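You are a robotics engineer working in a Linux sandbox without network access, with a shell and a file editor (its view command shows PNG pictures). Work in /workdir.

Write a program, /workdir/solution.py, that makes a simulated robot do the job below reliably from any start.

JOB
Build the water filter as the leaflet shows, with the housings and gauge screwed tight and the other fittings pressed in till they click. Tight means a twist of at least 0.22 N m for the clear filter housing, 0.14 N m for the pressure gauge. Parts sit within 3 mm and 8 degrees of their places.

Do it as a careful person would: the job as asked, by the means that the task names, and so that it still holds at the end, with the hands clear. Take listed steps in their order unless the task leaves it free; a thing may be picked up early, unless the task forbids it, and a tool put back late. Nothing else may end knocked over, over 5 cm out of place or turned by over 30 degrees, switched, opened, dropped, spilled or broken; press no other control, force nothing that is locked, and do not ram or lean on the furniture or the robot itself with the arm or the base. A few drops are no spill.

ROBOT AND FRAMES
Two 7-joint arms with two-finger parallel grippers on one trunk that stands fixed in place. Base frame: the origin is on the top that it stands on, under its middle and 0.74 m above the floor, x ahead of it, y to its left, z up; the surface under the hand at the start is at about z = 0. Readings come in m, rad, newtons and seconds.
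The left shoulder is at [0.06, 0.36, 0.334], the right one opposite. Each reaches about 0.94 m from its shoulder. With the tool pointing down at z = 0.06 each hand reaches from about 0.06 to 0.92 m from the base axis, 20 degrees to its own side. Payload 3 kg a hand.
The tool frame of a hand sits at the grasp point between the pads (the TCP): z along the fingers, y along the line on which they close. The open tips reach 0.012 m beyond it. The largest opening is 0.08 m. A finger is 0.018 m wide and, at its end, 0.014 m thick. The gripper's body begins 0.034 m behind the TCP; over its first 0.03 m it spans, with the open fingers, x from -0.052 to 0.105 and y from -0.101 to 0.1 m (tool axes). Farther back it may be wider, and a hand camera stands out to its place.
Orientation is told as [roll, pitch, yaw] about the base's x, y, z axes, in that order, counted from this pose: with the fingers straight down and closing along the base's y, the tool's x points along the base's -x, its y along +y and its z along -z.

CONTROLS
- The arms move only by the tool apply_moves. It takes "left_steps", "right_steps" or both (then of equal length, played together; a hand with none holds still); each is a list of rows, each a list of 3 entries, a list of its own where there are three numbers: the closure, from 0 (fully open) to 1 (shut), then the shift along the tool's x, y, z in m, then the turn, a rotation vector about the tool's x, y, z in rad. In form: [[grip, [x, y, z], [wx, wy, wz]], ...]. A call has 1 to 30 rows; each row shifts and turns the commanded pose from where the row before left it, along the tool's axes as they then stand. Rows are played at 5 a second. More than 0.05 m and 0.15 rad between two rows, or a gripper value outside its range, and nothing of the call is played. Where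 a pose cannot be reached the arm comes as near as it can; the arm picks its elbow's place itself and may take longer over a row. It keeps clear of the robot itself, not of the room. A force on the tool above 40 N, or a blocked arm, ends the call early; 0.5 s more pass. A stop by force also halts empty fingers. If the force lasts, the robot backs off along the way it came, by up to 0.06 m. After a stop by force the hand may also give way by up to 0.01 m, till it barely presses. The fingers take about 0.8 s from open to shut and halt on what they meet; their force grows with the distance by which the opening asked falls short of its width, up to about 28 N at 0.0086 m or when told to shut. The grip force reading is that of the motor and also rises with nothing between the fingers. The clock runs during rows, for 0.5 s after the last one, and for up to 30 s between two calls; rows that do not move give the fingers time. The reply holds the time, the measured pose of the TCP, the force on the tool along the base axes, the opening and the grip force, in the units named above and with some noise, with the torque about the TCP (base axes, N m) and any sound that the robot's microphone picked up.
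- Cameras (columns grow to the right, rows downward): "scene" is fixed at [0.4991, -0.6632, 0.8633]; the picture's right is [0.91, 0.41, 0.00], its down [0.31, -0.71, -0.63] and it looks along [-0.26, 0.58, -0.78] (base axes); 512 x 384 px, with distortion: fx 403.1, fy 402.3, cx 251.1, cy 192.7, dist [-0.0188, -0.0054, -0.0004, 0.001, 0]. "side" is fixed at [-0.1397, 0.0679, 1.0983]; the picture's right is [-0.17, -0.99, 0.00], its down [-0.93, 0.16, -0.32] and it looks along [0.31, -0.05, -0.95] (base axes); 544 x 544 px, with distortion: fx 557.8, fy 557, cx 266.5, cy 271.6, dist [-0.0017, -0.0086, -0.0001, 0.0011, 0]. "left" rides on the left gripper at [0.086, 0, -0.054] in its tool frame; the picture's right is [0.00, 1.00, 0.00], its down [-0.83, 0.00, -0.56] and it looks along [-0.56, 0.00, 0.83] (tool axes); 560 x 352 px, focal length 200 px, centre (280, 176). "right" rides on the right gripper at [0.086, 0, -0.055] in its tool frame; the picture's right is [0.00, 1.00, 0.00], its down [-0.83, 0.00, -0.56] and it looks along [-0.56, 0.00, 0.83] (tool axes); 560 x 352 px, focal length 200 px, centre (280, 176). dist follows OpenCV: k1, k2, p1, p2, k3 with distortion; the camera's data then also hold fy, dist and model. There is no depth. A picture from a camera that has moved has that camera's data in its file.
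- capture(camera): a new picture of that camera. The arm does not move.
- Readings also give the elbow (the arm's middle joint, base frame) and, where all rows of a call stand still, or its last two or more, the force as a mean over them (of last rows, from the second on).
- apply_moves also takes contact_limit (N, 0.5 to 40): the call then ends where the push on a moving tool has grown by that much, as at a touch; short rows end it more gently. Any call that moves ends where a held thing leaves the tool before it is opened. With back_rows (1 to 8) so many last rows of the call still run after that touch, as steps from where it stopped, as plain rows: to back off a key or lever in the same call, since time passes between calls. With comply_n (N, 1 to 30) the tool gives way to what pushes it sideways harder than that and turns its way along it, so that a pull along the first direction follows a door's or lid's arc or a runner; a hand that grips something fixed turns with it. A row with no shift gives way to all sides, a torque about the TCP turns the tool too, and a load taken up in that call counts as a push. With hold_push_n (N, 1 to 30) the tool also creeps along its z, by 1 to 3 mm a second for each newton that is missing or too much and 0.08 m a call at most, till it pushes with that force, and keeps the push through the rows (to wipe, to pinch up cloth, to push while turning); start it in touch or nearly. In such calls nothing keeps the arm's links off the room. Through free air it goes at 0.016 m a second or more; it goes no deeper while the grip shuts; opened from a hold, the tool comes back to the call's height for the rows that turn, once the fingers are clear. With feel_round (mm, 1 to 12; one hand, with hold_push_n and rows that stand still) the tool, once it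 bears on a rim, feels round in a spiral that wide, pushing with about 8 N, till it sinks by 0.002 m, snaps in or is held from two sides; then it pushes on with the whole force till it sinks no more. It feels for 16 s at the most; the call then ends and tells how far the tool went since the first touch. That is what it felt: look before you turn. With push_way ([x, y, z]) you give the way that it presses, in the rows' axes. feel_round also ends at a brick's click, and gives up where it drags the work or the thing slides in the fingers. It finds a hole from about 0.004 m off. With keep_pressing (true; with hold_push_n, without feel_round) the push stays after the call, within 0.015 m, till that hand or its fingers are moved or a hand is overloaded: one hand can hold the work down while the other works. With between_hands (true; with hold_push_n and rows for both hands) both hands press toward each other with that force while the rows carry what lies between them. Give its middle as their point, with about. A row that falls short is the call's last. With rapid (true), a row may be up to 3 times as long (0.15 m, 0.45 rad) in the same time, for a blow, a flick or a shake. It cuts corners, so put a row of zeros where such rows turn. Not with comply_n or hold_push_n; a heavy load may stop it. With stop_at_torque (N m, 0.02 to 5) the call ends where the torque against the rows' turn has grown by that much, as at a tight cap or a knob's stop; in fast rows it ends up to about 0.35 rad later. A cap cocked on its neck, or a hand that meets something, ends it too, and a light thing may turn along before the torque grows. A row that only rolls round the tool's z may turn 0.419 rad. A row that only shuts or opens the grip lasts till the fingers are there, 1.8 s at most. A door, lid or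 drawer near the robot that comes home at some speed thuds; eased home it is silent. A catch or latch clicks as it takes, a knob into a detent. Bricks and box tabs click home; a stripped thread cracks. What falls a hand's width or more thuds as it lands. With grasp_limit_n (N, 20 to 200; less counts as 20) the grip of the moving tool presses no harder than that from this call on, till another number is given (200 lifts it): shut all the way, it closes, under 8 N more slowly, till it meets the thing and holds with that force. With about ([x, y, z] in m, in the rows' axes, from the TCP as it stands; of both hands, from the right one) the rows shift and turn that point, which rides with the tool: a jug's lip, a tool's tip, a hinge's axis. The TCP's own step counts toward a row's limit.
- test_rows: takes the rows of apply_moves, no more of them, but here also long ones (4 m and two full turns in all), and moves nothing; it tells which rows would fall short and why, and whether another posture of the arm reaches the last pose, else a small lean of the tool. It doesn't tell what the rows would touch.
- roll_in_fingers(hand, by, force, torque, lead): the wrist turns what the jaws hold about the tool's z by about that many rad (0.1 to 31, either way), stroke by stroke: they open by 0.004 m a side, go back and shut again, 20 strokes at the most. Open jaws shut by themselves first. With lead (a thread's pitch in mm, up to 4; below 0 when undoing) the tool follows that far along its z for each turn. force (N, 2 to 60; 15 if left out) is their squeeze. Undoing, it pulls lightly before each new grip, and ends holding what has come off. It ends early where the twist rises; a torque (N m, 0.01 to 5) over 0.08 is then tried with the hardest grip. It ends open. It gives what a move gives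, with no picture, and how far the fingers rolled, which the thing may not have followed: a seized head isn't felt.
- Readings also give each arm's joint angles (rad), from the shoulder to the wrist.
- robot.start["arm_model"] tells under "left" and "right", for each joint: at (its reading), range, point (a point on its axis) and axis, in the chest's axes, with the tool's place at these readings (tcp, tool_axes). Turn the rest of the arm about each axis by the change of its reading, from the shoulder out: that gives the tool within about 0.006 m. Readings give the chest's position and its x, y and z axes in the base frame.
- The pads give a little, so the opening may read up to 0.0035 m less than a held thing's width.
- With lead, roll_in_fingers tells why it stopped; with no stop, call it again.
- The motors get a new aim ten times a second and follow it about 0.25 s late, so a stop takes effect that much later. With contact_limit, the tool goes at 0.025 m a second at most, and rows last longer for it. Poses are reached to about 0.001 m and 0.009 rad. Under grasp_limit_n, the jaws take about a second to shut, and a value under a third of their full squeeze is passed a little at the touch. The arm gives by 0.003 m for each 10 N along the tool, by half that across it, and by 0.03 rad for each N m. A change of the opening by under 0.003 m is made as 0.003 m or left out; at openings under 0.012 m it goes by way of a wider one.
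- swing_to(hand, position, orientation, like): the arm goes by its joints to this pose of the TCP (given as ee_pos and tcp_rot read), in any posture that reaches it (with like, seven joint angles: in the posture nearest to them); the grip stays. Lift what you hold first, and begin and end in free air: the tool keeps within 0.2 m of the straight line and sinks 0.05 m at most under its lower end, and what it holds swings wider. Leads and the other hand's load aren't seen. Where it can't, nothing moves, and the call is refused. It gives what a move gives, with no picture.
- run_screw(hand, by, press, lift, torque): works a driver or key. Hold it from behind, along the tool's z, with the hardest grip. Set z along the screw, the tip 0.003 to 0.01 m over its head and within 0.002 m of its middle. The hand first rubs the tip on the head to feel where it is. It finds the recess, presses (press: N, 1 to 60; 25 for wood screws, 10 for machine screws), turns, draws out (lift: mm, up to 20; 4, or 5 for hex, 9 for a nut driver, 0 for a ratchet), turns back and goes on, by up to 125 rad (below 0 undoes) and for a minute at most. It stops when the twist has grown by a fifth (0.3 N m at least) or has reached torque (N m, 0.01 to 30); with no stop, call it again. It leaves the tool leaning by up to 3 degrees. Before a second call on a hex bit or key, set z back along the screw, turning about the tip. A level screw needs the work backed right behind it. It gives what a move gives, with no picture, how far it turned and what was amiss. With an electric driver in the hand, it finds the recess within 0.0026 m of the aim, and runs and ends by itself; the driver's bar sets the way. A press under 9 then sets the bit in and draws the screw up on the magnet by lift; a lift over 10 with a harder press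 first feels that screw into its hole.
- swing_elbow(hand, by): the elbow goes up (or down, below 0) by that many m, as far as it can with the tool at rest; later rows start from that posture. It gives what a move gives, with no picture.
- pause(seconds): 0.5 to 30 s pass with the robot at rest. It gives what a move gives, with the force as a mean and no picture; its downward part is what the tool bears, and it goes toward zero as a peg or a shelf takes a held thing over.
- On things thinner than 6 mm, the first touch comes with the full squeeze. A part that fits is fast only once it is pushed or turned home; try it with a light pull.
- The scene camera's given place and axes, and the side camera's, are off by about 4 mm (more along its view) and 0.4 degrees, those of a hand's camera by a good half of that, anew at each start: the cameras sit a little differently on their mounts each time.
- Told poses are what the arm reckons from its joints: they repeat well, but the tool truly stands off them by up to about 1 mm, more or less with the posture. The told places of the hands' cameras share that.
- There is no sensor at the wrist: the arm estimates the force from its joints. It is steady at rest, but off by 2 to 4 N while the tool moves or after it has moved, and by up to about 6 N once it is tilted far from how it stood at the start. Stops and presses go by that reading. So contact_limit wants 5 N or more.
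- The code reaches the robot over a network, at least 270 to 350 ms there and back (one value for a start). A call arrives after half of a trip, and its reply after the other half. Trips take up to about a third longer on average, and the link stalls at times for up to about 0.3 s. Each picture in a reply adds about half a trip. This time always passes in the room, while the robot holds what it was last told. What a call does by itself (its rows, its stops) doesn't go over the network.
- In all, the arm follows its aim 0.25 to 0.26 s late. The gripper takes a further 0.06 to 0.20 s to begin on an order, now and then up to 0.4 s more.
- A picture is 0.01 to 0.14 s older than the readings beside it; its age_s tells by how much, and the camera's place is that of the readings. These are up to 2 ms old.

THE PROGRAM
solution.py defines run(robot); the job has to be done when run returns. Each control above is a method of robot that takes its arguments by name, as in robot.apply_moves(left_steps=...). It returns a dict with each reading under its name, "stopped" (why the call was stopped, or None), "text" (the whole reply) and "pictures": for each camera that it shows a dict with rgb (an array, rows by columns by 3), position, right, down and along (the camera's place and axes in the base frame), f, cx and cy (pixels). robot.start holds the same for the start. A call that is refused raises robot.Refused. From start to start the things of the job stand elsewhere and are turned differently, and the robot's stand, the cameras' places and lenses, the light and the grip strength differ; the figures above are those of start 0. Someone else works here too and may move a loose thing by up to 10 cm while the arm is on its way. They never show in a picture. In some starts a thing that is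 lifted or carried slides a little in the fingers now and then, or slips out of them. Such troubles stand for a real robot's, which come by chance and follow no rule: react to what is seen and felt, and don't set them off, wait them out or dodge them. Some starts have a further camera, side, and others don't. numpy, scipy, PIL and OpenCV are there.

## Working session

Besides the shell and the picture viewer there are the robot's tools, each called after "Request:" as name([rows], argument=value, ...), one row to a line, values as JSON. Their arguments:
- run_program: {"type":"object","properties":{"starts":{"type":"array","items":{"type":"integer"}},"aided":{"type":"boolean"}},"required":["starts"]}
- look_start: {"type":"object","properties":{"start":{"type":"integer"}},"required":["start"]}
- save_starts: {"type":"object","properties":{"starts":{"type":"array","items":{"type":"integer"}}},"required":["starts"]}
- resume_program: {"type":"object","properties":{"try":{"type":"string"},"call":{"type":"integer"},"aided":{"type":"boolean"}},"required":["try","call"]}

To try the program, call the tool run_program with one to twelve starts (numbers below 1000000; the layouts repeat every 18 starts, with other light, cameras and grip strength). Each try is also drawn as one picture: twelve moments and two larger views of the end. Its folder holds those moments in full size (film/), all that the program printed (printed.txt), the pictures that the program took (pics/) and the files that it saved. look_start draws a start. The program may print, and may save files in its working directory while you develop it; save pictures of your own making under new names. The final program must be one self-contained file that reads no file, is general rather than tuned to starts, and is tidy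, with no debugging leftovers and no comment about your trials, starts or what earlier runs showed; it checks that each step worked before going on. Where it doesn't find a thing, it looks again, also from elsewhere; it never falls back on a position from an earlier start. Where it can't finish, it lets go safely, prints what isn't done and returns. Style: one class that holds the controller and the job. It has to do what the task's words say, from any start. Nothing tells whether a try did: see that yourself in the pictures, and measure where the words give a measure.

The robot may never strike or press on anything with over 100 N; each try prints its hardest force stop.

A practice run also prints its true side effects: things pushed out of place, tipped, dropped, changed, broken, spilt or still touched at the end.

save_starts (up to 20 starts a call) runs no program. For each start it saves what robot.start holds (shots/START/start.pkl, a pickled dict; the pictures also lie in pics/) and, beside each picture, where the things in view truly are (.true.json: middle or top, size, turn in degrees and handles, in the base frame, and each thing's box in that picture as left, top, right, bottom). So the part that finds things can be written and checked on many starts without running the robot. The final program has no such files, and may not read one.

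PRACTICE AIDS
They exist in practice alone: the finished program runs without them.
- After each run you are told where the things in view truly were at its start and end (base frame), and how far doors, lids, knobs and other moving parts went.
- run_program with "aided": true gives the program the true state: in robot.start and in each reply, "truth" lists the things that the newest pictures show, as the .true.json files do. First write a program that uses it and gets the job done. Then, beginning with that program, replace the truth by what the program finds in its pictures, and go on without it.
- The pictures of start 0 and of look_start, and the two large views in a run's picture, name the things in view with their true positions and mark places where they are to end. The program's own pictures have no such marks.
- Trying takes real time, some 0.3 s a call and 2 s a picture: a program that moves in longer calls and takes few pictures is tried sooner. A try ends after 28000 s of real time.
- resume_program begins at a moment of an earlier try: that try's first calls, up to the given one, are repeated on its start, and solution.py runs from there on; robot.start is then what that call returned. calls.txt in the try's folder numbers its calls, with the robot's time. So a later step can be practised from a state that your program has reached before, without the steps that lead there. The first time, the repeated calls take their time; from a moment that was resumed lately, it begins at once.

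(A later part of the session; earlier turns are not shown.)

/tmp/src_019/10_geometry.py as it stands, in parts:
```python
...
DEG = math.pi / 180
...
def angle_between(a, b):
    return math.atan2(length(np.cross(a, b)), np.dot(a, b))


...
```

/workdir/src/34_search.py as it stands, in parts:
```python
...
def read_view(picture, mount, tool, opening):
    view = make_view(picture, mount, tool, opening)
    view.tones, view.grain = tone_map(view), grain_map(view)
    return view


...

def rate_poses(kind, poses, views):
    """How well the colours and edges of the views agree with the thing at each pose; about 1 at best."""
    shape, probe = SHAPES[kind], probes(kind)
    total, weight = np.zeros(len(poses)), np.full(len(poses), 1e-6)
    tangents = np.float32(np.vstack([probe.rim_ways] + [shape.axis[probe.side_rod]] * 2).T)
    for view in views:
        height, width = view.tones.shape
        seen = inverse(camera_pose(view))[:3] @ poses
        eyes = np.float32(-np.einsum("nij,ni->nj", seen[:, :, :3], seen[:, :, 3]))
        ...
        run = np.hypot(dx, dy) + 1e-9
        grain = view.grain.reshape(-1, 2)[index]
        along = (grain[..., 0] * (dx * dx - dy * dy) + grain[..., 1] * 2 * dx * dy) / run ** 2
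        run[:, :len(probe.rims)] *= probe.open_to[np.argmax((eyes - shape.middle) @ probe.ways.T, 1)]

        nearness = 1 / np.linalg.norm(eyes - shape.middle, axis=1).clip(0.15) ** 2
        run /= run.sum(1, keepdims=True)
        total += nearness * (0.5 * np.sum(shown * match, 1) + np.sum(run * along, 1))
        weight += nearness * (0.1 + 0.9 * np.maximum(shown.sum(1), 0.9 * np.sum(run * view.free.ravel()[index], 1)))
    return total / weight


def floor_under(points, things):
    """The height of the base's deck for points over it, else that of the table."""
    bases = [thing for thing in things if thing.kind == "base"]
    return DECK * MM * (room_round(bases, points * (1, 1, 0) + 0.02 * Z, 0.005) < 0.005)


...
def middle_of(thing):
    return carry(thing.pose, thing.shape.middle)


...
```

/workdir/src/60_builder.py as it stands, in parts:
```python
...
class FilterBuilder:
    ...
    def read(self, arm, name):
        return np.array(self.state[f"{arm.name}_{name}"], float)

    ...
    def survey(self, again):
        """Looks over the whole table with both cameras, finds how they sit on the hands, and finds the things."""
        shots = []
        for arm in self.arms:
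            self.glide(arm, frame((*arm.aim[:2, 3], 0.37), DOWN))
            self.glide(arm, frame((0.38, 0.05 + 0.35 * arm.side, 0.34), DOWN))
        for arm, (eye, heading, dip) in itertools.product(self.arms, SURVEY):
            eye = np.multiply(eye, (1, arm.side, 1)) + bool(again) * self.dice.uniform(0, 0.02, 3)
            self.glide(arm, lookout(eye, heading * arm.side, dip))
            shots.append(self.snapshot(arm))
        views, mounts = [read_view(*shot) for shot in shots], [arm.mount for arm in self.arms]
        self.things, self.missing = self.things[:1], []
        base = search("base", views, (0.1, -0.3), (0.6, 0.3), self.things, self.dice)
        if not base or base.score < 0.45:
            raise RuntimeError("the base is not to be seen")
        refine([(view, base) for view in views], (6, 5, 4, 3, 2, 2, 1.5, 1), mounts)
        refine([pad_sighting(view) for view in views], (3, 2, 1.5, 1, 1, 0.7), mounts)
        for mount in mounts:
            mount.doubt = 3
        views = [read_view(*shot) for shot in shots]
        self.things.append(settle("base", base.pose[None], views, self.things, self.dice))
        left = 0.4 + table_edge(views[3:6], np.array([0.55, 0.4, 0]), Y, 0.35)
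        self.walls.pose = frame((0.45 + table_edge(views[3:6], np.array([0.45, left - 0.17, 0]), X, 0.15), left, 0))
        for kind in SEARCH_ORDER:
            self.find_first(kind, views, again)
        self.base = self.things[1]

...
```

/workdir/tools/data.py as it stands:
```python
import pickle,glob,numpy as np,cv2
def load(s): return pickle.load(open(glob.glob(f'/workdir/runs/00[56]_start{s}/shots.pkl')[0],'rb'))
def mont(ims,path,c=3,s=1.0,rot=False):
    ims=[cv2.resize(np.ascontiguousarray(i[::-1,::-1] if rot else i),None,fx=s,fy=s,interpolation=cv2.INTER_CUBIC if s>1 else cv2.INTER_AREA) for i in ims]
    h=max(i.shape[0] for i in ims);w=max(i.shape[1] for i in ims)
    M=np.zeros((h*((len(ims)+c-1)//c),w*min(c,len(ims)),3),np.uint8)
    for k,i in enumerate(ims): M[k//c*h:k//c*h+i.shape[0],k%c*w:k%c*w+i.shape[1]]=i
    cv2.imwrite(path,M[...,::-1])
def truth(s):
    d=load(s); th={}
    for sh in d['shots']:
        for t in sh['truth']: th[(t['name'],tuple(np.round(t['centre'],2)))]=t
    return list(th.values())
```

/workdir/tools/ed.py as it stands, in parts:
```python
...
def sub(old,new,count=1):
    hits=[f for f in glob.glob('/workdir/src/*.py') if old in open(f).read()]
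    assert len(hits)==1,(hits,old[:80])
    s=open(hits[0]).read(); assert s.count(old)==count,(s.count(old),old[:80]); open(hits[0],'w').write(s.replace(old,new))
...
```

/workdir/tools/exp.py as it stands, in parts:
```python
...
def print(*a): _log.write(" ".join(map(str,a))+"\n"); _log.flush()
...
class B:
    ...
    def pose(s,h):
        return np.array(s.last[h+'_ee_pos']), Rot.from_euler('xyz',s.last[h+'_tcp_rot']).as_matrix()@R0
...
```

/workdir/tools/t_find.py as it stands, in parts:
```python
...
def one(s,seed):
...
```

```bash
cd /workdir; cat src/42_plan.py
```

```text
# ------------------------------------------------------ room for the hand

CELL, MAP_LOW, MAP_SIZE = 1.5 * MM, np.array([-0.15, -0.85]), np.array([720, 1160])
# Margins of the fingers and of the hand's body, in cells, and what it costs to have less.
MARGINS = (((1, np.inf), (2, 1.5), (4, 0.5)), ((2, np.inf), (4, 4.0), (7, 2.0), (10, 0.8)))


def shell(rods, blocks, step, count):
    shape = make_shape(rods, blocks, step)
    return np.float32(np.vstack([shape.points[clearance(shape, shape.points) > -MM], skin(shape, count).points]))


HAND_POINTS = shell([rod(-110, -94, 32), rod(-175, -110, 44), rod((0, 0, -125), (-62, -62, -125), 16),
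                     rod((30, 0, -96), (85, 0, -75), 9)],
                    [block((-20, -102, -105), (20, 102, -34)), block((-52, -16, -80), (-20, 16, -43)),
                     block((-14, -15, -28), (14, 15, 0), within=frame(CAMERA_PLACE, turn(-34 * DEG * Y)))], 8 * MM, 330)
FINGER_POINTS = shell([], finger_blocks(0.002), 4 * MM, 120)
FINGER_SIDES = np.float32(np.sign(FINGER_POINTS) * Y)


def cells_of(points):
    return np.int32((points[..., :2] - np.float32(MAP_LOW)) / np.float32(CELL) + 0.5).clip(0, MAP_SIZE - 1)


@functools.lru_cache(120)
def top_view(kind, pose_bytes):
    """The window of the map that a thing covers, and the heights of its top there."""
    shape, pose = SHAPES[kind], np.frombuffer(pose_bytes).reshape(4, 4)
    corners = cells_of(carry(pose, shape.middle + CORNERS * shape.half))
    window = tuple(slice(low, high + 1) for low, high in zip(corners.min(0), corners.max(0)))
    spots = np.moveaxis(np.mgrid[window], 0, -1) * CELL + MAP_LOW
    eye = np.append(spots.mean((0, 1)) + 0.1, 1000)
    rays = np.pad(spots.reshape(-1, 2), ((0, 0), (0, 1))) - eye
    depth = cast(shape, local(pose, eye), rays @ pose[:3, :3]).min(1).reshape(spots.shape[:2])
    return window, np.float32(eye[2] * (1 - np.minimum(depth, 1)))


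def relief(things, widest=10):
    """Height maps of the things, widened by 0, 1, 2 ... cells."""
    maps = [np.zeros(MAP_SIZE, np.float32)]
    for thing in things:
        window, heights = top_view(thing.kind, thing.pose.tobytes())
        maps[0][window] = np.maximum(maps[0][window], heights)
    for k in range(widest):
        maps.append(cv2.dilate(maps[-1], cv2.getStructuringElement((cv2.MORPH_CROSS, cv2.MORPH_RECT)[k % 2], (3, 3))))
    return maps


def headroom(maps, poses, points):
    """For each height map and pose, how far the lowest of the points stays above the map."""
    room = np.empty((len(maps), len(poses)))
    for first in range(0, len(poses), 200):
        some = np.float32(poses[first:first + 200])
        x, y, z = (some[:, :3, :3] @ np.float32(points.T) + some[:, :3, 3:]).transpose(1, 0, 2)
        row, column = (np.int32((value - float(low)) / CELL + 0.5).clip(0, size - 1)
                       for value, low, size in zip((x, y), MAP_LOW, MAP_SIZE))
        index = row * MAP_SIZE[1] + column
        room[:, first:first + 200] = [(z - heights.take(index)).min(1) for heights in maps]
    return room


def finger_points(opening):
    return FINGER_POINTS + FINGER_SIDES * (opening / 2 - MM)


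def crowding(maps, tools, points, margins, above):
    """What it costs that the points have little room when the tool comes straight down to each pose."""
    cells, prices = np.transpose(margins)
    room = headroom([maps[int(k)] for k in cells], tools, points)
    return np.where(room < np.reshape(above(cells), (-1, 1)), prices[:, None], 0).sum(0)


def hand_costs(maps, own, tools, grip):
    """For each tool pose at a part, what the hand's place costs and how wide the fingers may open there."""
    costs = (np.arccos(np.clip(-tools[:, 2, 2], -1, 1)) / (45 * DEG)) ** 2 + 15 * tools[:, 2, 1] ** 2
    costs += np.clip(2.2 - 5 * tools[:, 2, :3] @ unit(CAMERA_PLACE), 0, 2.5)
    costs[(tools[:, 2, 2] > 0.1) | (np.abs(tools[:, 2, 1]) > 0.6)] = np.inf
    openings, live = np.zeros(len(tools)), np.isfinite(costs)
    costs[live] += crowding(maps, tools[live], HAND_POINTS, MARGINS[1], lambda cells: 0.7 * CELL * cells)
    live = np.isfinite(costs)
    costs[live] += crowding(own, tools[live], HAND_POINTS, [(2, np.inf)], lambda cells: 0.003)
    costs[live] += crowding(maps, tools[live], finger_points(grip.width), MARGINS[0][:1], lambda cells: 0.0004)
    live = np.isfinite(costs)
    widths, tries = grip.width + 2 * MM * np.array(grip.gaps), []
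    for rank, points in enumerate(map(finger_points, widths)):
        tries.append(0.6 * rank + crowding(maps, tools[live], points, MARGINS[0], lambda cells: 0.0004)
                     + crowding(own, tools[live], points, MARGINS[0][:1], lambda cells: 0.0004))
    costs[live] += np.min(tries, 0)
    openings[live] = widths[np.argmin(tries, 0)]
    return costs, openings


def arm_room(chain, postures, things, idle):
    """How far the arm stays from the things, and arm and hand from the idle arm."""
    frames = joint_frames(chain, postures)
    balls = arm_balls(frames)
    room = room_round(things + [idle], balls.reshape(-1, 3), 0.13).reshape(balls.shape[:2])
    room = np.minimum(room, balls[..., 2]) - ARM_RADII
    hand = frames[:, 7, :3] @ np.array([(0, -0.09, -0.07, 1), (0, 0.09, -0.07, 1), (0.1, 0, -0.07, 1)]).T
    hand_room = room_round([idle], hand.transpose(0, 2, 1).reshape(-1, 3), 0.06).reshape(-1, 3) - 0.01
    return np.minimum(room.min(1), hand_room.min(1))


def arm_costs(chain, postures, things, idle):
    costs = posture_costs(chain, postures)
    live = np.isfinite(costs)
    room = arm_room(chain, postures[live], things, idle)
    costs[live] += np.where(room > 0, 1.5 * np.exp(-np.abs(room) / 0.015), np.inf)
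    return costs


def reach_costs(chain, tools, rise, things, idle, thorough=False):
    """What it costs the arm to come down by `rise` to each tool pose, and its posture there."""
    tries = []
    for style in POSTURE_STYLES if thorough else POSTURE_STYLES[:2]:
        postures = rung = postures_for(chain, tools, *style)
        costs = arm_costs(chain, postures, things, idle)
        for height in (rise / 2, rise):
            rung = follow(chain, rung, frame(height * Z) @ tools)
            costs = np.maximum(costs, arm_costs(chain, rung, things, idle))
        tries.append((costs, postures))
    costs, postures = map(np.array, zip(*tries))
    best = costs.argmin(0), np.arange(len(tools))
    return costs[best], postures[best]


# ------------------------------------------------------------------ grips

def hold(width, tips, cost=0.0, beyond=None, aside=0, spins=(0,), leans=(0, 90), gaps=(9, 4), back=0):
    """A way to hold a part, in mm and degrees: the fingertips come down to the height `tips` of the upright
    part and pass its axis by at most `beyond`. The hand leans about the line of closing, either way, and
    draws `back` from the part before it rises."""
    leans = {side * lean for lean in range(leans[0], leans[1] + 1, (*leans, 15)[2]) for side in (-1, 1)}
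    return Record(width=width, tips=tips, cost=cost, beyond=beyond, aside=aside, spins=spins, leans=leans, gaps=gaps,
                  back=back)


def barrel_holds(width, *heights):
    return ([hold(width, tips, 0.3 + 0.1 * rank ** 2, gaps=(12, 5)) for rank, tips in enumerate(heights)]
            + [hold(width, tips, 1.5, 4, leans=(45, 135), gaps=(12, 8, 5)) for tips in (5, 38, 70)])


HOLDS = {
    "ring": [hold(3.6, tips, cost, aside=side * 26.5, leans=leans, gaps=(5, 3.2)) for side in (-1, 1)
             for tips, cost, leans in ((-2.5, 0, (0, 45)), (0.6, 4.5, (0, 45)), (0.6, 5, (50, 55, 5)))],
    **{colour: barrel_holds(40.2, 55, 45, 66, 76) for colour in COLLARS},
    "housing": [hold(30.8, 98), hold(30.8, 98, 1.5, 3, leans=(60, 90), gaps=(10, 7, 4))] + barrel_holds(54.6, 73, 50),
    "elbow": [hold(37.1, tips, cost, beyond, side * -9.45, (side * 90,), leans) for side in (-1, 1)
              for tips, cost, beyond, leans in ((18, 0, None, (0, 60)), (26, 1, None, (10, 30, 5)),
                                                (21, 0.3, 7, (36, 90, 6)), (21, 2, 4, (45, 135)))]
    + [hold(18.2, 18, 0.5, spins=(0, 180), leans=(0, 60))],
    "gauge": [hold(39.5, 16), hold(39.5, 21, 0.5), hold(39.5, 18, 1.5, 5, leans=(45, 180))],
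    "stopper": [hold(15.2, 12.5), hold(15.2, 15.5, 1.0), hold(15.2, 12.5, 0.4, 5, leans=(30, 135))],
    "knob": [hold(29, 2.5), hold(29, 8, 0.8), hold(29, 12, 2.0), hold(29, 2.5, 0.8, 8, leans=(30, 180))],
    "spout": [hold(9.3, 100, 0.5, spins=(-40, 40, 140, 220), leans=(30, 60), gaps=(26, 18)),
              hold(9.3, 70, spins=(-30, 0, 30, 150, 180, 210), leans=(45, 90), gaps=(18, 9)),
              hold(9.3, 121, 6, spins=(0, 180), leans=(0, 45)),
              *[hold(9.3, tips, 1.5, spins=(-90, 90), leans=(60, 105), back=28) for tips in (70, 90)]],
}
SHUT = Record(width=0, gaps=(0,))


@functools.lru_cache(None)
def grips_of(kind):
    """All the poses of the tool in a part's frame at which it may be held."""
    grips = []
    for way in HOLDS[kind]:
        for spin, lean in itertools.product(way.spins, np.radians(sorted(way.leans))):
            sine, cosine = abs(math.sin(lean)), math.cos(lean)
            depth, span = 9 * sine + max(12 * cosine, -9 * cosine), 12 * sine + 9 * abs(cosine)
            shy = max(0, span - (way.beyond or span))
            if kind == "ring" and lean:
                bite = 2.5 - way.tips
                shy = 12 * sine - 9 * cosine + (min(18 * cosine, bite * cosine / sine) - bite * sine / cosine) / 2
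            place = np.array([shy * np.sign(lean), way.aside, way.tips + depth]) * MM
            pose = frame(axes=turn(spin * DEG * Z)) @ frame(place, turn(lean * Y) @ DOWN)
            eye = carry(pose, CAMERA_PLACE)
            blind = length(eye[:2]) < 0.045 and kind != "ring" or kind == "spout" and eye[0] > 3 * abs(eye[1])
            grips.append(Record(pose=pose, width=way.width * MM, gaps=way.gaps, back=way.back * MM,
                                cost=way.cost + blind * (8 if kind == "spout" else 0.8)))
    return grips


def rough_grips(part):
    """Grips right across a small part that does not stand, where it is narrow and two of its sides face each other."""
    grips, points = [], carry(part.pose, np.vstack([part.shape.points, probes(part.kind).hull]))
    for spin in spins(36) if part.shape.reach < 0.04 and part.pose[2, 2] < 0.9 and part.kind != "ring" else ():
        along = points @ spin[:, 1]
        ends = np.array([points[np.abs(along - end) < MM].mean(0) for end in (along.min(), along.max())])
        narrowest = min(np.ptp(points @ spin @ level(angle * DEG)) for angle in range(60, 121, 5))
        if np.ptp(along) < 1.06 * narrowest and angle_between(ends[1] - ends[0], spin[:, 1]) < 20 * DEG:
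            tips = max(points[:, 2].min() + 0.0025, ends[:, 2].min() - 0.008)
            for lean in np.radians(range(-45, 46, 15)):
                place = np.append(ends.mean(0)[:2], tips + 0.009 * abs(math.sin(lean)) + 0.012 * math.cos(lean))
                grips.append(Record(pose=inverse(part.pose) @ frame(place, spin @ turn(lean * Y) @ DOWN),
                                    width=np.ptp(along), gaps=(8, 4), back=0.0, cost=2.5))
    return grips[:7] if part.kind in ROUND and part.pose[2, 2] < -0.98 else grips


def alike_poses(kind, pose, flips=True):
    """The poses at which a part is much the same to the fingers, among them those that let them close level."""
    if kind not in ROUND:
        droop = np.clip(-pose[2, 0] * pose[2, 1], -0.2, 0.2)
        return np.array([pose @ frame(axes=turn(droop * Z))] + [pose] * bool(abs(droop) > 0.03))
    slope = pose[2, :2] if length(pose[2, :2]) > 0.1 else pose[0, :2]
    poses = [pose @ frame(axes=turn((azimuth_of(slope) + k * 15 * DEG) * Z)) for k in range(24)]
    if flips and kind in TWO_ENDED:
        poses += [pose @ turned(np.eye(4), turn(math.pi * Y), SHAPES[kind].middle) for pose in poses]
    return np.array(poses)


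# ------------------------------------------------------------------ plans

# The number of the grip by which a part is held now.
HELD = -1
SKEWS = np.array([(0, 0, 0), (0, 0, 7.5)])
# What it is taken to cost to get a part from a socket to its goal where one move does not do.
FURTHER_REGRIPS = 30


def failure_costs(arm, tools):
    """What it costs that poses are like those at which the arm has failed."""
    costs = np.zeros(len(tools))
    for tool in arm.failures:
        near = np.linalg.norm(tools[:, :3, 3] - tool[:3, 3], axis=1) < 0.02
        costs += near * 12 * np.exp(-np.sum((tools - tool)[:, :3, :3] ** 2, (1, 2)) / 0.3)
    return costs


def best_stances(scene, kind, pose, grips, rise, taking=False):
    """For each arm and each of the numbered grips, the easiest stance at a part with the given pose.

    The scene holds the arms that may be used, the other things with their maps, and stances that have failed.
    """
    own, poses, stances = relief([make_thing(kind, pose)], 2), alike_poses(kind, pose, taking), []
    if taking and scene.thorough:
        poses = np.concatenate([poses @ turned(np.eye(4), turn(skew * DEG), SHAPES[kind].middle) for skew in SKEWS])
    for number, grip in grips.items():
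        tools = poses @ grip.pose
        drawn_back = tools @ frame(-grip.back * (not taking) * Z)
        costs, openings = hand_costs(scene.maps, scene.maps if number == HELD else own, drawn_back, grip)
        if grip.back:
            costs = np.maximum(costs, hand_costs(scene.maps, scene.maps, tools, grip)[0])
        stances += [Record(grip=grip, number=number, part=poses[k], tool=tools[k], opening=openings[k], cost=costs[k])
                    for k in np.flatnonzero(np.isfinite(costs))]
    best = {}
    for arm in scene.arms * bool(stances):
        tools = np.array([stance.tool for stance in stances])
        costs, postures = reach_costs(arm.chain, tools, rise, scene.things, arm.idle_twin, scene.thorough)
        for stance, cost, posture in zip(stances, costs + failure_costs(arm, tools), postures):
            key = arm.name, stance.number
            if stance.cost + cost < (best[key].cost if key in best else np.inf):
                best[key] = Record(**{**vars(stance), "cost": stance.cost + cost}, arm=arm, posture=posture, rise=rise)
    return best


def hardship(scene, part):
    """What it costs at least to have a hand at a part."""
    grips = dict(enumerate(grips_of(part.kind) + rough_grips(part)))
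    stances = best_stances(scene, part.kind, part.pose, grips, 0.05).values()
    return min([30] + [stance.cost + stance.grip.cost for stance in stances])


def best_move(takes, puts):
    """The easiest pair of stances that share an arm and a grip; its cost is infinite if there is none."""
    moves = [Record(take=takes[key], put=put, cost=takes[key].cost + put.cost + put.grip.cost)
             for key, put in puts.items() if key in takes]
    return min(moves, key=lambda move: move.cost, default=Record(cost=np.inf))


def at_rest(kind, pose, things):
    """A seen pose, set upright or level, and down on what bears it, where it nearly is so."""
    axis, levels = pose[:3, 2], (0, 8, 15, DECK) if kind == "ring" else (0, 8, DECK)
    way = Z * np.sign(axis[2]) if abs(axis[2]) > 0.7 or kind in ("stopper", "gauge") else unit(axis * (1, 1, 0))
    if kind != "spout" and angle_between(axis, way) < (9 if SHAPES[kind].reach < 0.04 else 3 + 3 * abs(way[2])) * DEG:
        pose = turned(pose, turn_onto(axis, way), carry(pose, SHAPES[kind].middle))
    levels = [foot[2] / MM for foot in socket_feet(kind, things) if length(foot - pose[:3, 3]) < 0.012] or levels
    drop = min((foot_of(kind, pose) - height * MM for height in levels), key=abs)
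    return shifted(pose, -drop * Z * (-0.004 < drop < (0.004 if kind == "ring" else 0.0025)))


def open_spots(maps, kind, old_place, count=4):
    """Flat places with room round them, within easy reach, where a part may be set down."""
    heights, reach = maps[0][::4, ::4], SHAPES[kind].reach
    spots = np.moveaxis(np.indices(heights.shape), 0, -1) * 4 * CELL + MAP_LOW
    flat = cv2.morphologyEx(heights, cv2.MORPH_GRADIENT, np.ones((3, 3))) < 0.001
    to_step, to_thing, to_tall = (4 * CELL * cv2.distanceTransform(np.uint8(mask), cv2.DIST_L2, 5) for mask in
                                  (flat & (heights < 0.01), maps[2][::4, ::4] < 0.02, maps[2][::4, ::4] < 0.06))
    from_arm = np.hypot(spots[..., 0] - 0.06, np.abs(spots[..., 1]) - 0.36)
    merit = to_tall.clip(0, 0.16) + to_thing.clip(0, 0.08) - 2 * (np.abs(from_arm - 0.39) - 0.06).clip(0)
    merit -= (np.abs(spots[..., 1]) - 0.3).clip(0) + (0.1 - np.linalg.norm(spots - old_place[:2], axis=2)).clip(0)
    merit[(to_step < 0.6 * reach + 0.01) | (np.abs(spots[..., 1]) > 0.52) | (spots[..., 0] < 0.2)] = -np.inf
    for _ in range(count):
        best = np.unravel_index(merit.argmax(), merit.shape)
        if np.isfinite(merit[best]):
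            yield np.append(spots[best], heights[best])
        merit[np.linalg.norm(spots - spots[best], axis=2) < 0.12] = -np.inf


def spins(count):
    return [turn(2 * math.pi * k / count * Z) for k in range(count)]


def stations(scene, part, anyhow):
    """Poses at which a part can be left for a new grip, each with the depth by which it sinks in there.

    If it has to be left `anyhow`, there are also poses from which it may fall over.
    """
    kind, axes, count = part.kind, part.pose[:3, :3], 12 if scene.thorough else 6
    loose = [thing for thing in scene.things if thing.kind in HOLDS]
    for foot in socket_feet(kind, scene.things):
        if room_round(loose, foot[None] + 0.015 * Z)[0] > 0.025:
            yield from ((frame(foot, spin), STEMS[kind][0] * MM) for spin in spins(1 if kind in ROUND else count))
    if axes[2, 2] < 0.55 and (axes[2, 2] > -0.55 or kind not in TWO_ENDED):
        axes = turn_onto(axes[:, 2], level(azimuth_of(axes[:, 2]))) @ axes
    standing = [np.eye(3)] * (kind not in STEMS)
    lying = [spin @ axes for spin in spins(4) if abs(axes[2, 2]) < 0.9 or anyhow]
    spots = list(open_spots(scene.maps, kind, middle_of(part)))
    for axes, spot in [*itertools.product(standing, spots), *itertools.product(lying, spots[:2])]:
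        place = (spot - axes @ part.shape.middle) * (1, 1, 0) + (spot[2] - foot_of(kind, frame(axes=axes))) * Z
        yield frame(place, axes), 0.0


def plan_move(scene, part, goal, depth, detour, takes=None):
    """The next move of a part toward its goal: straight there or, where that is easier by `detour`, to a station.

    A part that is not round may also wait loosely in its goal, turned another way. With no goal, it is put aside.
    """
    def stances(pose, sink, keys, final=False):
        found = best_stances(scene, part.kind, pose, {number: grips[number] for _, number in keys}, sink + 0.04)
        for stance in found.values():
            stance.depth, stance.final = sink, final
            stance.cost += 5 * (sink > 0) * (carry(stance.tool, CAMERA_PLACE)[2] < pose[2, 3] + 0.015)
        return found

    def by_way_of(pose, sink, keys, ends, beyond=np.inf):
        found = stances(pose, sink, keys)
        if found and goal is not None:
            numbered = {number: grips[number] for _, number in ends}
            rest = best_move(best_stances(scene, part.kind, pose, numbered, 0.05, True), ends).cost
            for stance in found.values():
                stance.cost += min(rest, beyond) + detour
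        return found

    grips = dict(enumerate(grips_of(part.kind) + rough_grips(part)))
    takes = takes or best_stances(scene, part.kind, part.pose, grips, 0.05, True)
    grips.update({stance.number: stance.grip for stance in takes.values()})
    keys = [(None, number) for number in grips if takes]
    puts = {} if goal is None else stances(goal, depth, keys, True)
    least = sum(min((stance.cost for stance in side.values()), default=0) for side in (takes, puts)) + detour
    if part.kind not in ROUND and puts and best_move(takes, puts).cost > least + 2:
        for found in [by_way_of(goal @ frame(0.002 * Z, spin), depth - 0.002, keys, puts) for spin in spins(8)[1:]]:
            puts.update({key: put for key, put in found.items() if key not in puts or put.cost < puts[key].cost})
    best = best_move(takes, puts)
    for drop, (pose, sink) in itertools.product((0, 0.005, 0.02), stations(scene, part, goal is None)):
        if not takes or best.cost < least + 4 or drop and (best.cost < np.inf or goal is not None or HELD not in grips):
            break
        found = by_way_of(shifted(pose, drop * Z), sink, takes, puts, FURTHER_REGRIPS if sink and puts else np.inf)
        best = min(best, best_move(takes, found), key=lambda move: move.cost)
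    best.part = part
    return best
```

```bash
cd /workdir; cat src/44_ways.py src/30_vision.py; cat tools/par.sh tools/b.sh tools/s.sh tools/t_held.sh; free -m; df -h . | tail -1
```

```text
def plan_stroke(scene, kind, pose):
    """The stance from which an upright round part is best turned clockwise, with the `sweep` of one stroke."""
    own, poses, best = relief([make_thing(kind, pose)], 2), alike_poses(kind, pose), Record(cost=np.inf)
    for grip in (Record(**{**vars(grip), "gaps": (5,)}) for grip in grips_of(kind) if grip.cost == 0):
        tools = poses @ grip.pose
        room, openings = hand_costs(scene.maps, own, tools, grip)
        for arm in scene.arms * bool(room.min() + 3 < best.cost):
            worst, first = reach_costs(arm.chain, tools, 0.05, scene.things, arm.idle_twin, scene.thorough)
            worst, postures = worst + room + failure_costs(arm, tools), first
            for count in range(1, 23):
                postures = follow(arm.chain, postures, np.roll(tools, count, 0))
                here = np.roll(room, count) + arm_costs(arm.chain, postures, scene.things, arm.idle_twin)
                worst = np.maximum(worst, here)
                postures[worst > best.cost] = np.nan
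                k = worst.argmin()
                if worst[k] + 70 / count < best.cost:
                    best = Record(arm=arm, grip=grip, tool=tools[k], posture=first[k], opening=openings[k],
                                  sweep=count * 15 * DEG, cost=worst[k] + 70 / count)
    return best


def plan_poke(scene, place, outward):
    """The easiest stance at which the shut fingertips come down on a place; a leaning edge points outward."""
    tools, stances = [], []
    for spin, lean in itertools.product(range(0, 360, 20), np.radians(range(-45, 46, 15))):
        if not lean or abs(spin % 180 - 90) < 45:
            axes = turn((azimuth_of(outward) + spin * DEG) * Z) @ turn(lean * Y) @ DOWN
            tools.append(frame(place - axes @ (-0.009 * np.sign(lean), 0, 0.012), axes))
    tools = np.array(tools)
    room = hand_costs(scene.maps, scene.maps, tools, SHUT)[0]
    for arm in scene.arms:
        costs, postures = reach_costs(arm.chain, tools, 0.05, scene.things, arm.idle_twin, True)
        costs += room + failure_costs(arm, tools) + 2 * length(arm.aim[:3, 3] - place)
        k = costs.argmin()
        stances.append(Record(arm=arm, tool=tools[k], posture=postures[k], cost=costs[k], opening=0))
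    return min(stances, key=lambda stance: stance.cost)


def plan_pushes(scene, part, distance=0.036):
    """Stances from which the shut fingertips can push a part along, each with its `shift` and likely `result`."""
    middle = middle_of(part)
    hull = carry(part.pose, probes(part.kind).hull) - middle
    height = hull[:, 2].min() + min(0.6 * np.ptp(hull[:, 2]), 0.018)
    for way in (level(azimuth_of(part.pose[:3, 2]) + k * math.pi / 4) for k in range(8)):
        place = middle + ((hull @ way).min() - 0.024) * way + height * Z
        stance = plan_poke(scene, place, way)
        if stance.cost < np.inf:
            tips = carry(stance.tool, FINGER_POINTS) - place
            stance.shift = (distance + 0.024 - (tips[tips[:, 2] < hull[:, 2].max() - height] @ way).max()) * way
            stance.result = shifted(part.pose, distance * way)
            yield stance


def lookout(eye, heading, dip):
    """The tool pose at which the hand's camera looks from a point along a heading, dipped by so many degrees."""
    axes = turn(heading * DEG * Z) @ turn((dip - 56) * DEG * Y) @ DOWN
    return frame(eye - axes @ CAMERA_PLACE, axes)


def lookouts(scene, place, dips):
    """Stances of the best placed arm from which its camera sees a place on the table."""
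    eyes = [(0.28 * (math.sin(dip * DEG) * Z - math.cos(dip * DEG) * level(heading * DEG))
             + aside * level((heading + 90) * DEG) + (*place[:2], 0.03), heading, dip)
            for heading, dip, aside in itertools.product(range(0, 360, 30), dips, (-0.1, 0, 0.1))]
    tools, choices = np.array([lookout(*eye) for eye in eyes]), []
    room = crowding(scene.maps, tools, np.vstack([HAND_POINTS, finger_points(0.08)]), [(10, np.inf)], lambda _: 0.02)
    hidden = [2 * np.any(room_round(scene.things, np.linspace(place, eye, 30)[2:]) < 0) for eye, _, _ in eyes]
    for arm in scene.arms:
        costs, postures = reach_costs(arm.chain, tools, 0, scene.things, arm.idle_twin)
        costs += room + hidden + failure_costs(arm, tools)
        choices.append([Record(arm=arm, tool=tools[k], posture=postures[k], cost=costs[k], eye=eyes[k][0])
                        for k in np.flatnonzero(np.isfinite(costs))])
    return max(choices, key=lambda stances: sum(math.exp(-stance.cost) for stance in stances))


# ------------------------------------------------------------------- ways

PARKED = np.array([-0.25, -0.6, 0, 2.35, 0, 1.25, 0])
WAY_MARGINS = ((3, np.inf), (6, 6), (10, 3))
# What it costs that a way begins with less than the least margin.
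TIGHT_START = 60


def ladder(chain, tool, posture, points, things, idle):
    """Rungs from a pose straight up, as far as the arm gets, each with the cost of leaving or arriving there."""
    rungs, lowest = [], carry(tool, points)[:, 2].min()
    for height in 0.03 * np.arange(12):
        if height:
            posture = follow(chain, posture, shifted(tool, height * Z), 4)[0]
            if np.isnan(posture[0]) or arm_room(chain, posture, things, idle)[0] < -0.015:
                break
        cost = 10 * height + 60 * max(0, 0.135 - lowest - height)
        rungs.append(Record(tool=shifted(tool, height * Z), posture=posture, cost=cost))
    return rungs


def joint_line(start, end, step):
    return np.linspace(start, end, 2 + int(length(end - start) / step))


def plan_way(scene, chain, start, goal, points, idle, dice):
    """The way between two stances for a hand made of the points: up, by the joints to above the goal, and down."""
    def swing_cost(start, end, leaving=False):
        postures = joint_line(start, end, 0.04)
        tools = joint_frames(chain, postures)[:, 7]
        room = arm_room(chain, postures, scene.things, idle).min()
        costs = crowding(scene.maps, tools, points, WAY_MARGINS, lambda cells: 1.5 * CELL * cells)
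        costs[:3] = costs[:3].clip(0, TIGHT_START if leaving else np.inf)
        return costs.max() + (2 * math.exp(-room / 0.02) if room > -0.02 else np.inf) + length(end - start)

    ups, downs = (ladder(chain, end.tool, end.posture, points, scene.things, idle) for end in (start, goal))
    best = Record(cost=np.inf)
    for up, down in sorted(itertools.product(ups, downs), key=lambda pair: pair[0].cost + pair[1].cost):
        if up.cost + down.cost + length(up.posture - down.posture) + 0.5 < best.cost:
            way = Record(rungs=[up, down], cost=up.cost + down.cost + swing_cost(up.posture, down.posture, True))
            best = min(best, way, key=lambda way: way.cost)
    middle = (start.posture + goal.posture) / 2
    vias = [np.array([heading, lean, 0, 1.9 - 0.75 * lean, 0, 1.25, middle[6]])
            for heading, lean in itertools.product((-0.8, -0.25, 0.25, 0.8), (-0.6, -0.1))]
    vias += list(dice.normal(middle, 0.45, (80, 7)).clip(chain.low, chain.high - 0.1))
    for count, posture in enumerate(vias if best.cost > 9 + length(start.posture - goal.posture) else ()):
        if (count < 8 or best.cost == np.inf) and swing_cost(posture, posture) < np.inf:
            via = Record(posture=posture, tool=joint_frames(chain, posture)[0, 7])
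            out = [up.cost + swing_cost(up.posture, posture, True) for up in ups]
            back = [down.cost + swing_cost(down.posture, posture) for down in downs]
            way = Record(rungs=[ups[np.argmin(out)], via, downs[np.argmin(back)]], cost=min(out) + min(back) + 1)
            best = min(best, way, key=lambda way: way.cost)
    return best


# --------------------------------------------------------- pictures, edges

def camera_pose(view):
    """Where a picture was taken from: the told pose with the camera's found mounting error."""
    return view.told @ view.mount.error


def project(view, points):
    seen = local(camera_pose(view), points)
    return seen[..., :2] / np.maximum(seen[..., 2:], 1e-3) * view.focal + view.centre


def lens_of(view):
    return np.array([[view.focal, 0, view.centre[0]], [0, view.focal, view.centre[1]], [0, 0, 1]])


def sample(image, pixels):
    pixels = np.asarray(pixels, np.float32)
    grid = pixels.reshape(len(pixels), -1, 2)
    values = cv2.remap(image, grid, None, cv2.INTER_LINEAR, borderMode=cv2.BORDER_CONSTANT)
    return values.reshape(pixels.shape[:-1] + image.shape[2:])


def in_sight(view, points, screens=()):
    """Which points lie in the picture, not behind the fingers or the given things."""
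    shown = sample(view.free, project(view, points)) > 0.99
    eye = camera_pose(view)[:3, 3]
    for shape, pose in ((thing.shape, thing.pose) for thing in screens):
        rays, to_middle = points[shown] - eye, carry(pose, shape.middle) - eye
        along = np.clip(rays @ to_middle / np.sum(rays ** 2, 1), 0, 1)
        if len(rays) and np.linalg.norm(rays * along[:, None] - to_middle, axis=1).min() < shape.reach:
            shown[shown] = cast(shape, local(pose, eye), rays @ pose[:3, :3], 0.5 * MM).min(1) > 0.985
    return shown


def trace(view, shape, pose, screens=()):
    """The shown outline of a shape: its points, their pixels, and the outline's normals in the picture."""
    points, tangents, shown = outline(shape, local(pose, camera_pose(view)[:3, 3]))
    points, tangents = carry(pose, points[shown]), tangents[shown] @ pose[:3, :3].T
    if len(points):
        shown = in_sight(view, points, screens)
        points, tangents = points[shown], tangents[shown]
    pixels = project(view, points)
    run = project(view, points + 1e-4 * tangents) - pixels
    return points, pixels, run[:, ::-1] * (1, -1) / (np.linalg.norm(run, axis=1, keepdims=True) + 1e-12)


def find_edges(view, pixels, normals, spread):
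    """Offsets in pixels to the likeliest edge along each normal, and how clear that edge is (0 to 1)."""
    steps = np.arange(-math.ceil(5 * spread) - 3, math.ceil(5 * spread) + 4) * 0.5
    line = pixels[:, None] + steps[None, :, None] * normals[:, None]
    slope_x, slope_y = sample(view.slope_x, line), sample(view.slope_y, line)
    nx, ny = normals[:, None, :1], normals[:, None, 1:]
    across = np.linalg.norm(slope_x * nx + slope_y * ny, axis=2)
    along = np.linalg.norm(slope_y * nx - slope_x * ny, axis=2)
    before, here, after = across[:, :-2], across[:, 1:-1], across[:, 2:]
    faint = sample(view.faint, pixels)[:, None]
    clear = here ** 2 / (here ** 2 + faint ** 2 + 4 * along[:, 1:-1] ** 2) * ((here >= before) & (here > after))
    best = np.argmax(clear * here ** 0.3 * np.exp(-0.5 * (steps[1:-1] / spread) ** 2), axis=1)
    pick = np.arange(len(pixels)), best
    shift = 0.25 * (before[pick] - after[pick]) / np.minimum(before[pick] - 2 * here[pick] + after[pick], -1e-9)
    return steps[1:-1][best] + np.clip(shift, -0.25, 0.25), clear[pick]


def pixel_rates(view, points, normals):
    """How far outline points move along their normals, in pixels, for each metre that they are shifted."""
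    camera = camera_pose(view)
    seen = local(camera, points)
    depth = seen[:, 2:]
    rates = np.hstack([normals, -np.sum(normals * seen[:, :2], 1, keepdims=True) / depth]) * view.focal / depth
    return rates @ camera[:3, :3].T


def make_view(picture, mount, tool, opening):
    """A hand camera's picture with its slopes and the mask of what the gripper leaves free."""
    axes = Rotation.from_matrix(np.column_stack([picture[k] for k in ("right", "down", "along")])).as_matrix()
    rgb = np.asarray(picture["rgb"], np.float32)
    smooth = cv2.GaussianBlur(rgb, (0, 0), 0.7)
    view = Record(told=frame(picture["position"], axes), mount=mount, tool=tool, opening=opening, rgb=smooth,
                  focal=picture["f"], centre=np.array([picture["cx"], picture["cy"]]) - 0.5, maps={},
                  slope_x=cv2.Scharr(smooth, -1, 1, 0) / 32, slope_y=cv2.Scharr(smooth, -1, 0, 1) / 32)
    grain = np.percentile(np.linalg.norm(view.slope_x, axis=2), 30)
    view.faint = (2.0 * grain + 0.3 + 0.012 * cv2.GaussianBlur(rgb.mean(2), (0, 0), 3)).astype(np.float32)
    free = np.ones(rgb.shape[:2], np.uint8)
    for box in finger_blocks(opening) + PALM:
        pixels = project(view, carry(tool @ box.pose, CORNERS * box.half))
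        cv2.fillConvexPoly(free, cv2.convexHull(np.clip(pixels, -4000, 4000).astype(np.int32)), 0)
    free = cv2.erode(free, np.ones((2 * mount.doubt + 1,) * 2, np.uint8))
    free[:3] = free[-3:] = free[:, :3] = free[:, -3:] = 0
    view.free = free.astype(np.float32)
    return view
#!/bin/bash
cd /workdir/tools; export OMP_NUM_THREADS=1; f=$1; shift
(python $f "range(0,9)" "$@" > /tmp/o1 2>&1 &  python $f "range(9,18)" "$@" > /tmp/o2 2>&1; wait); cat /tmp/o1 /tmp/o2
#!/bin/bash
# b.sh RUNGLOB : one compact line of events per run
for d in /workdir/runs/$1; do echo -n "$(basename $d): "; grep -E "MOVE|TWIST|HITCH|DONE|END|REFUSED|left the tool" $d/log.txt | awk '
/left the tool/{printf "DROP@%s ",$1; next}
$3=="MOVE"{ if($4=="poke") printf "poke "; else if($0!~/final/) printf ">st@%s ",$1; next}
$3=="DONE"{printf "%s|%s ",toupper(substr($4,1,2)),$1; next}
$3=="TWIST"{printf "t%s ",$4; next}
$3=="REFUSED"{printf "ref@%s ",$1; next}
$3=="END"{printf "END %s %ss %s %s",$4,$2,$5,$6; next}
{s=""; for(i=5;i<=NF;i++) if($i!="the") s=s substr($i,1,4) "_"; s=substr(s,1,17); if(s==last) printf "+@%s ",$1; else printf "!%s@%s ",s,$1; last=s}'; echo; done
#!/bin/bash
# s.sh RUN from to [regex] : compact calls
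/workdir/tools/l.sh "$@" | grep -vE "way c" | sed -E 's/ ! head pan, tilt: \[[^]]*\]//; s/ e(\[[^]]*\]) \[[^]]*\]/ e\1/; s/\{stop_at_torque: ([0-9.]+)[^}]*\}/T\1/; s/\{contact_limit: ([0-9]+)\}/C\1/; s/ *force on the tool.*//; s/(swing \[[^]]*\]) e\[[^]]*\]/\1/; s/ Mz [-0-9.]+//; s/RuntimeError the //; s/ fit / /; s/ F \[-?[0-4]\.[0-9], -?[0-4]\.[0-9], -?[0-4]\.[0-9]\]//; s/ e\[-?0\.[0-9] -?0\.[0-9] -?0\.[0-9]\]//' | awk 'function fl(){if(k){print k; if(bs>ks+0.06) print b " ALT"}; k=""} / fitted /{s=substr($4,2)+0; if(!k){k=$0; ks=s; bs=0} else if(s>bs){bs=s;b=$0}; next} / <genexpr> /{next} {fl(); print} END{fl()}' | cut -c1-150
cd /workdir/tools; export OMP_NUM_THREADS=1
python t_held.py 0 $1 & python t_held.py 1 $1; wait
python - <<'G'
import pickle,numpy as np
np.set_printoptions(suppress=True,precision=1,linewidth=200)
O=pickle.load(open('/tmp/h0.pkl','rb'))+pickle.load(open('/tmp/h1.pkl','rb')); V=list(O[0])[4:]
for k in sorted({o['kind'] for o in O}):
  for fake in (0,1):
    A=[o for o in O if o['kind']==k and o['fake']==fake]
    if A: print(f'{k:8}{"slid" if fake else "    "}{len(A):4}',*[f"| {v} {np.percentile([o[v][0] for o in A],[50,90,100])} z{np.percentile([o[v][1] for o in A],90):.1f}" for v in V[fake:]])
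G
               total        used        free      shared  buff/cache   available
Mem:            3987         358        3218          13         643        3628
Swap:              0           0           0
/dev/vda        252G  4.4G   77G   6% /
```

```bash
cd /workdir/tools; export OMP_NUM_THREADS=1; cat ed.py; cat > /tmp/a.py <<'E'
from ed import *
sub("""        views = [read_view(*shot) for shot in shots]
        self.things.append(settle""","""        views.clear()
        views += [read_view(*shot) for shot in shots]
        self.things.append(settle""")
E
python < /tmp/a.py; time ./par.sh t_find.py 0 | cut -c1-220
```

```text
import glob
def sub(old,new,count=1):
    hits=[f for f in glob.glob('/workdir/src/*.py') if old in open(f).read()]
    assert len(hits)==1,(hits,old[:80])
    s=open(hits[0]).read(); assert s.count(old)==count,(s.count(old),old[:80]); open(hits[0],'w').write(s.replace(old,new))
def span(start,end,new):
    hits=[f for f in glob.glob('/workdir/src/[1-8]*.py') if start in open(f).read()]
    assert len(hits)==1,(hits,start)
    s=open(hits[0]).read(); a=s.index(start); b=s.index(end,a+len(start)) if end else len(s); open(hits[0],'w').write(s[:a]+new+s[b:])
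0 18s 
1 15s 
2 17s 
3 17s 
4 11s 
5 18s  MISSING:housing
6 12s 
7 14s 
8 13s 
9 17s 
10 17s 
11 14s 
12 16s  stopper 0.82
13 14s  grey board 0.85
14 13s 
15 14s 
16 13s 
17 13s 
real	2m15.591s
user	4m24.847s
sys	0m0.799s
```

```bash
cd /workdir/tools; export OMP_NUM_THREADS=1; cat t_find.py; cat lib.py | head -30; grep -n "weight +=" ../runs/020_start90/solution.py
```

```text
"""t_find.py range [seed] [runs]: the builder's survey on recorded pictures (005/006 by layout, or the given runs)"""
import sys,time,glob,os
from lib import *
import replay
G={}
for f in sorted(glob.glob('/workdir/src/[1-6]*.py')): exec(compile(open(f).read(),f,'exec'),G)
NAMES={'grey board':'grey parts','blue board':'blue parts'}
def shots_of(s):
    if isinstance(s,int): d=load(s); return d['start'],[(x['pic'],x['read']) for x in d['shots']]
    R=replay.replies(s)[1]; out=[]
    for n,k,r in R[:60]:
        if n=='capture': out.append((list(replay.dec(r)['pictures'].values())[0],last))
        else: last=r
    return R[0][2],out[:12]
def one(s,seed):
    start,shots=shots_of(s); b=G['FilterBuilder'](Record(start=start)); b.dice=np.random.default_rng(seed); it=iter(shots); t0=time.time()
    lay=s if isinstance(s,int) else int(s.split('start')[1])%18
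    def snap(arm): p,b.state=next(it); return p,arm.mount,b.tool(arm),float(b.read(arm,'opening'))
    b.snapshot=snap; b.glide=lambda *a,**k:0; line=''
    try: b.survey(0)
    except RuntimeError as e: line+=' '+str(e)
    T=truth(lay); used=[]; mid=middle_of
    for t in b.things[1:]:
        c=min([c for c in T if NAMES.get(t.kind,t.kind) in c['name'] and not any(u['name']==c['name'] and length(np.subtract(u['centre'],c['centre']))<.02 for u in used)],key=lambda c:length(c['centre']-mid(t))); used.append(c)
        e=length(c['centre']-mid(t))*1000,angle_between(t.pose[:3,2],Z)/DEG-c['tilt'],wrap(azimuth_of(t.pose[:3,0])-c['yaw']*DEG)/DEG*(t.shape.reach>.12)
        if t.kind in TWO_ENDED: e=e[0],min(abs(e[1]),abs(180-e[1]-2*c['tilt'])),0
        if e[0]>4+2*(t.kind=='spout') or 8<abs(e[1]) or abs(e[2])>3: line+=f' BAD:{t.kind}[{t.score:.2f} d%.0f t%.0f y%.0f]'%e
        elif t.score<0.85: line+=f' {t.kind} {t.score:.2f}'
    print(s,f'{time.time()-t0:.0f}s',line,*['MISSING:'+t.kind for t in b.missing],flush=True)
    if isinstance(s,int) and os.environ.get('SAVE'): pickle.dump([(k.kind,k.pose) for k in b.things[1:]],open(f'/workdir/view/found{s}.pkl','wb'))
if __name__=='__main__':
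    runs=sorted(os.path.basename(d) for d in glob.glob('/workdir/runs/'+sys.argv[3])) if len(sys.argv)>3 else None
    r=eval(sys.argv[1])
    for s in (runs[bool(r[0])::2] if runs else r): one(s,int(sys.argv[2]) if len(sys.argv)>2 else 0)
import glob as _g
for _f in sorted(_g.glob('/workdir/src/[1-5]*.py')): exec(compile(open(_f).read(),_f,'exec'))
from data import *
def tool_of(read,h): return frame(read[h+'_ee_pos'],Rotation.from_euler('xyz',read[h+'_tcp_rot']).as_matrix()@DOWN)
def new_mount(): return Record(error=np.eye(4),doubt=8,white=np.ones(3))
def views_of(shots,mounts=None):
    mounts=mounts or {h:new_mount() for h in ('left','right')}
    out=[]
    for s in shots:
        v=make_view(s['pic'],mounts[s['h']],tool_of(s['read'],s['h']),s['read'][s['h']+'_opening']); v.raw=s['pic']['rgb']; v.h=s['h']; v.truth=s.get('truth'); out.append(v)
    return out
def draw(view,items,scale=3,box=None,gain=None,col=(255,255,0)):
    P=[trace(view,sh,po)[1] for sh,po in items]
    if box is None:
        A=np.vstack(P)
        if not len(A): return np.zeros((8,8,3),np.uint8)
        box=[max(0,int(A[:,0].min()-8)),max(0,int(A[:,1].min()-8)),int(A[:,0].max()+9),int(A[:,1].max()+9)]
    im=view.raw[box[1]:box[3],box[0]:box[2]].astype(np.float32)
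    if scale>50: scale=scale/max(im.shape[:2])
    im=np.clip(im*(gain or 240/np.percentile(im,99.5)),0,255).astype(np.uint8)
    im=cv2.resize(im,None,fx=scale,fy=scale,interpolation=cv2.INTER_CUBIC)
    for p in np.vstack(P) if P else []:
        cv2.circle(im,tuple(np.round(((p-box[:2]+0.5)*scale-0.5)*16).astype(int).tolist()),10,col,-1,cv2.LINE_AA,4)
    return im
def cal_views(s):
    c=pickle.load(open('/workdir/view/cal.pkl','rb'))[s]
    m={h:new_mount() for h in ('left','right')}
    for h in m: m[h].error=c[h]; m[h].doubt=3
    return views_of(load(s)['shots'],m),c['base']
PAL=dict(wood=(120,80,30),white=(255,255,255),cream=(255,255,120),clear=(120,230,255),grey=(110,110,110),black=(0,0,0),azure=(70,100,160),blue=(0,0,255),red=(255,0,0),orange=(255,140,0),green=(0,220,0))
616:        weight += nearness * (0.1 + 0.9 * shown.sum(1))
```

```bash
cd /workdir/tools; export OMP_NUM_THREADS=1; cat > /tmp/a.py <<'E'
import sys
import t_find as T
from lib import *
G=T.G
f=G['search']
def s(kind,*a,**k):
    t=f(kind,*a,**k)
    if kind=='housing' and t: print('   housing s%.2f f%.2f'%(t.score,t.fit),(middle_of(t)*1000).round(), round(angle_between(t.pose[:3,2],Z)/DEG))
    return t
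G['search']=s
print([ (c['centre'],c['tilt']) for c in truth(5) if 'housing' in c['name']])
for seed in (0,1,2): T.one(5,seed)
src=open('/workdir/src/34_search.py').read().replace("np.maximum(shown.sum(1), 0.9 * np.sum(run * view.free.ravel()[index], 1))","shown.sum(1)")
a=src.index('def rate_poses'); b=src.index('def floor_under'); exec(src[a:b],G)
print('old')
for seed in (0,1,2): T.one(5,seed)
E
python < /tmp/a.py
```

```text
[([0.464, 0.366, 0.064], 0), ([0.567, 0.282, 0.028], 90), ([0.527, 0.114, 0.028], 90)]
   housing s1.00 f0.65 [463. 367.  63.] 1
   housing s0.92 f0.60 [565. 283.  28.] 91
   housing s0.73 f0.50 [526. 115.  29.] 91
   housing s0.75 f0.50 [526. 115.  29.] 91
5 16s  MISSING:housing
   housing s0.91 f0.59 [565. 283.  28.] 90
   housing s0.99 f0.66 [463. 368.  63.] 1
   housing s0.74 f0.50 [527. 115.  28.] 92
   housing s0.74 f0.49 [527. 115.  28.] 92
5 15s  MISSING:housing
   housing s0.91 f0.59 [565. 283.  29.] 91
   housing s1.00 f0.65 [463. 368.  63.] 1
   housing s0.74 f0.50 [526. 115.  28.] 92
   housing s0.73 f0.50 [527. 115.  28.] 92
5 16s  MISSING:housing
old
   housing s0.98 f0.58 [565. 283.  28.] 91
   housing s1.01 f0.66 [463. 368.  63.] 1
   housing s0.75 f0.51 [526. 115.  29.] 91
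   housing s0.74 f0.49 [526. 115.  28.] 92
5 15s  MISSING:housing
   housing s0.99 f0.59 [565. 283.  28.] 90
   housing s1.01 f0.66 [463. 368.  63.] 1
   housing s0.74 f0.48 [527. 115.  28.] 92
   housing s0.75 f0.50 [527. 115.  28.] 92
5 15s  housing 0.75
   housing s0.99 f0.59 [565. 283.  29.] 91
   housing s1.02 f0.66 [463. 368.  63.] 1
   housing s0.74 f0.49 [526. 115.  29.] 92
   housing s0.74 f0.50 [526. 115.  28.] 92
5 15s  MISSING:housing
```

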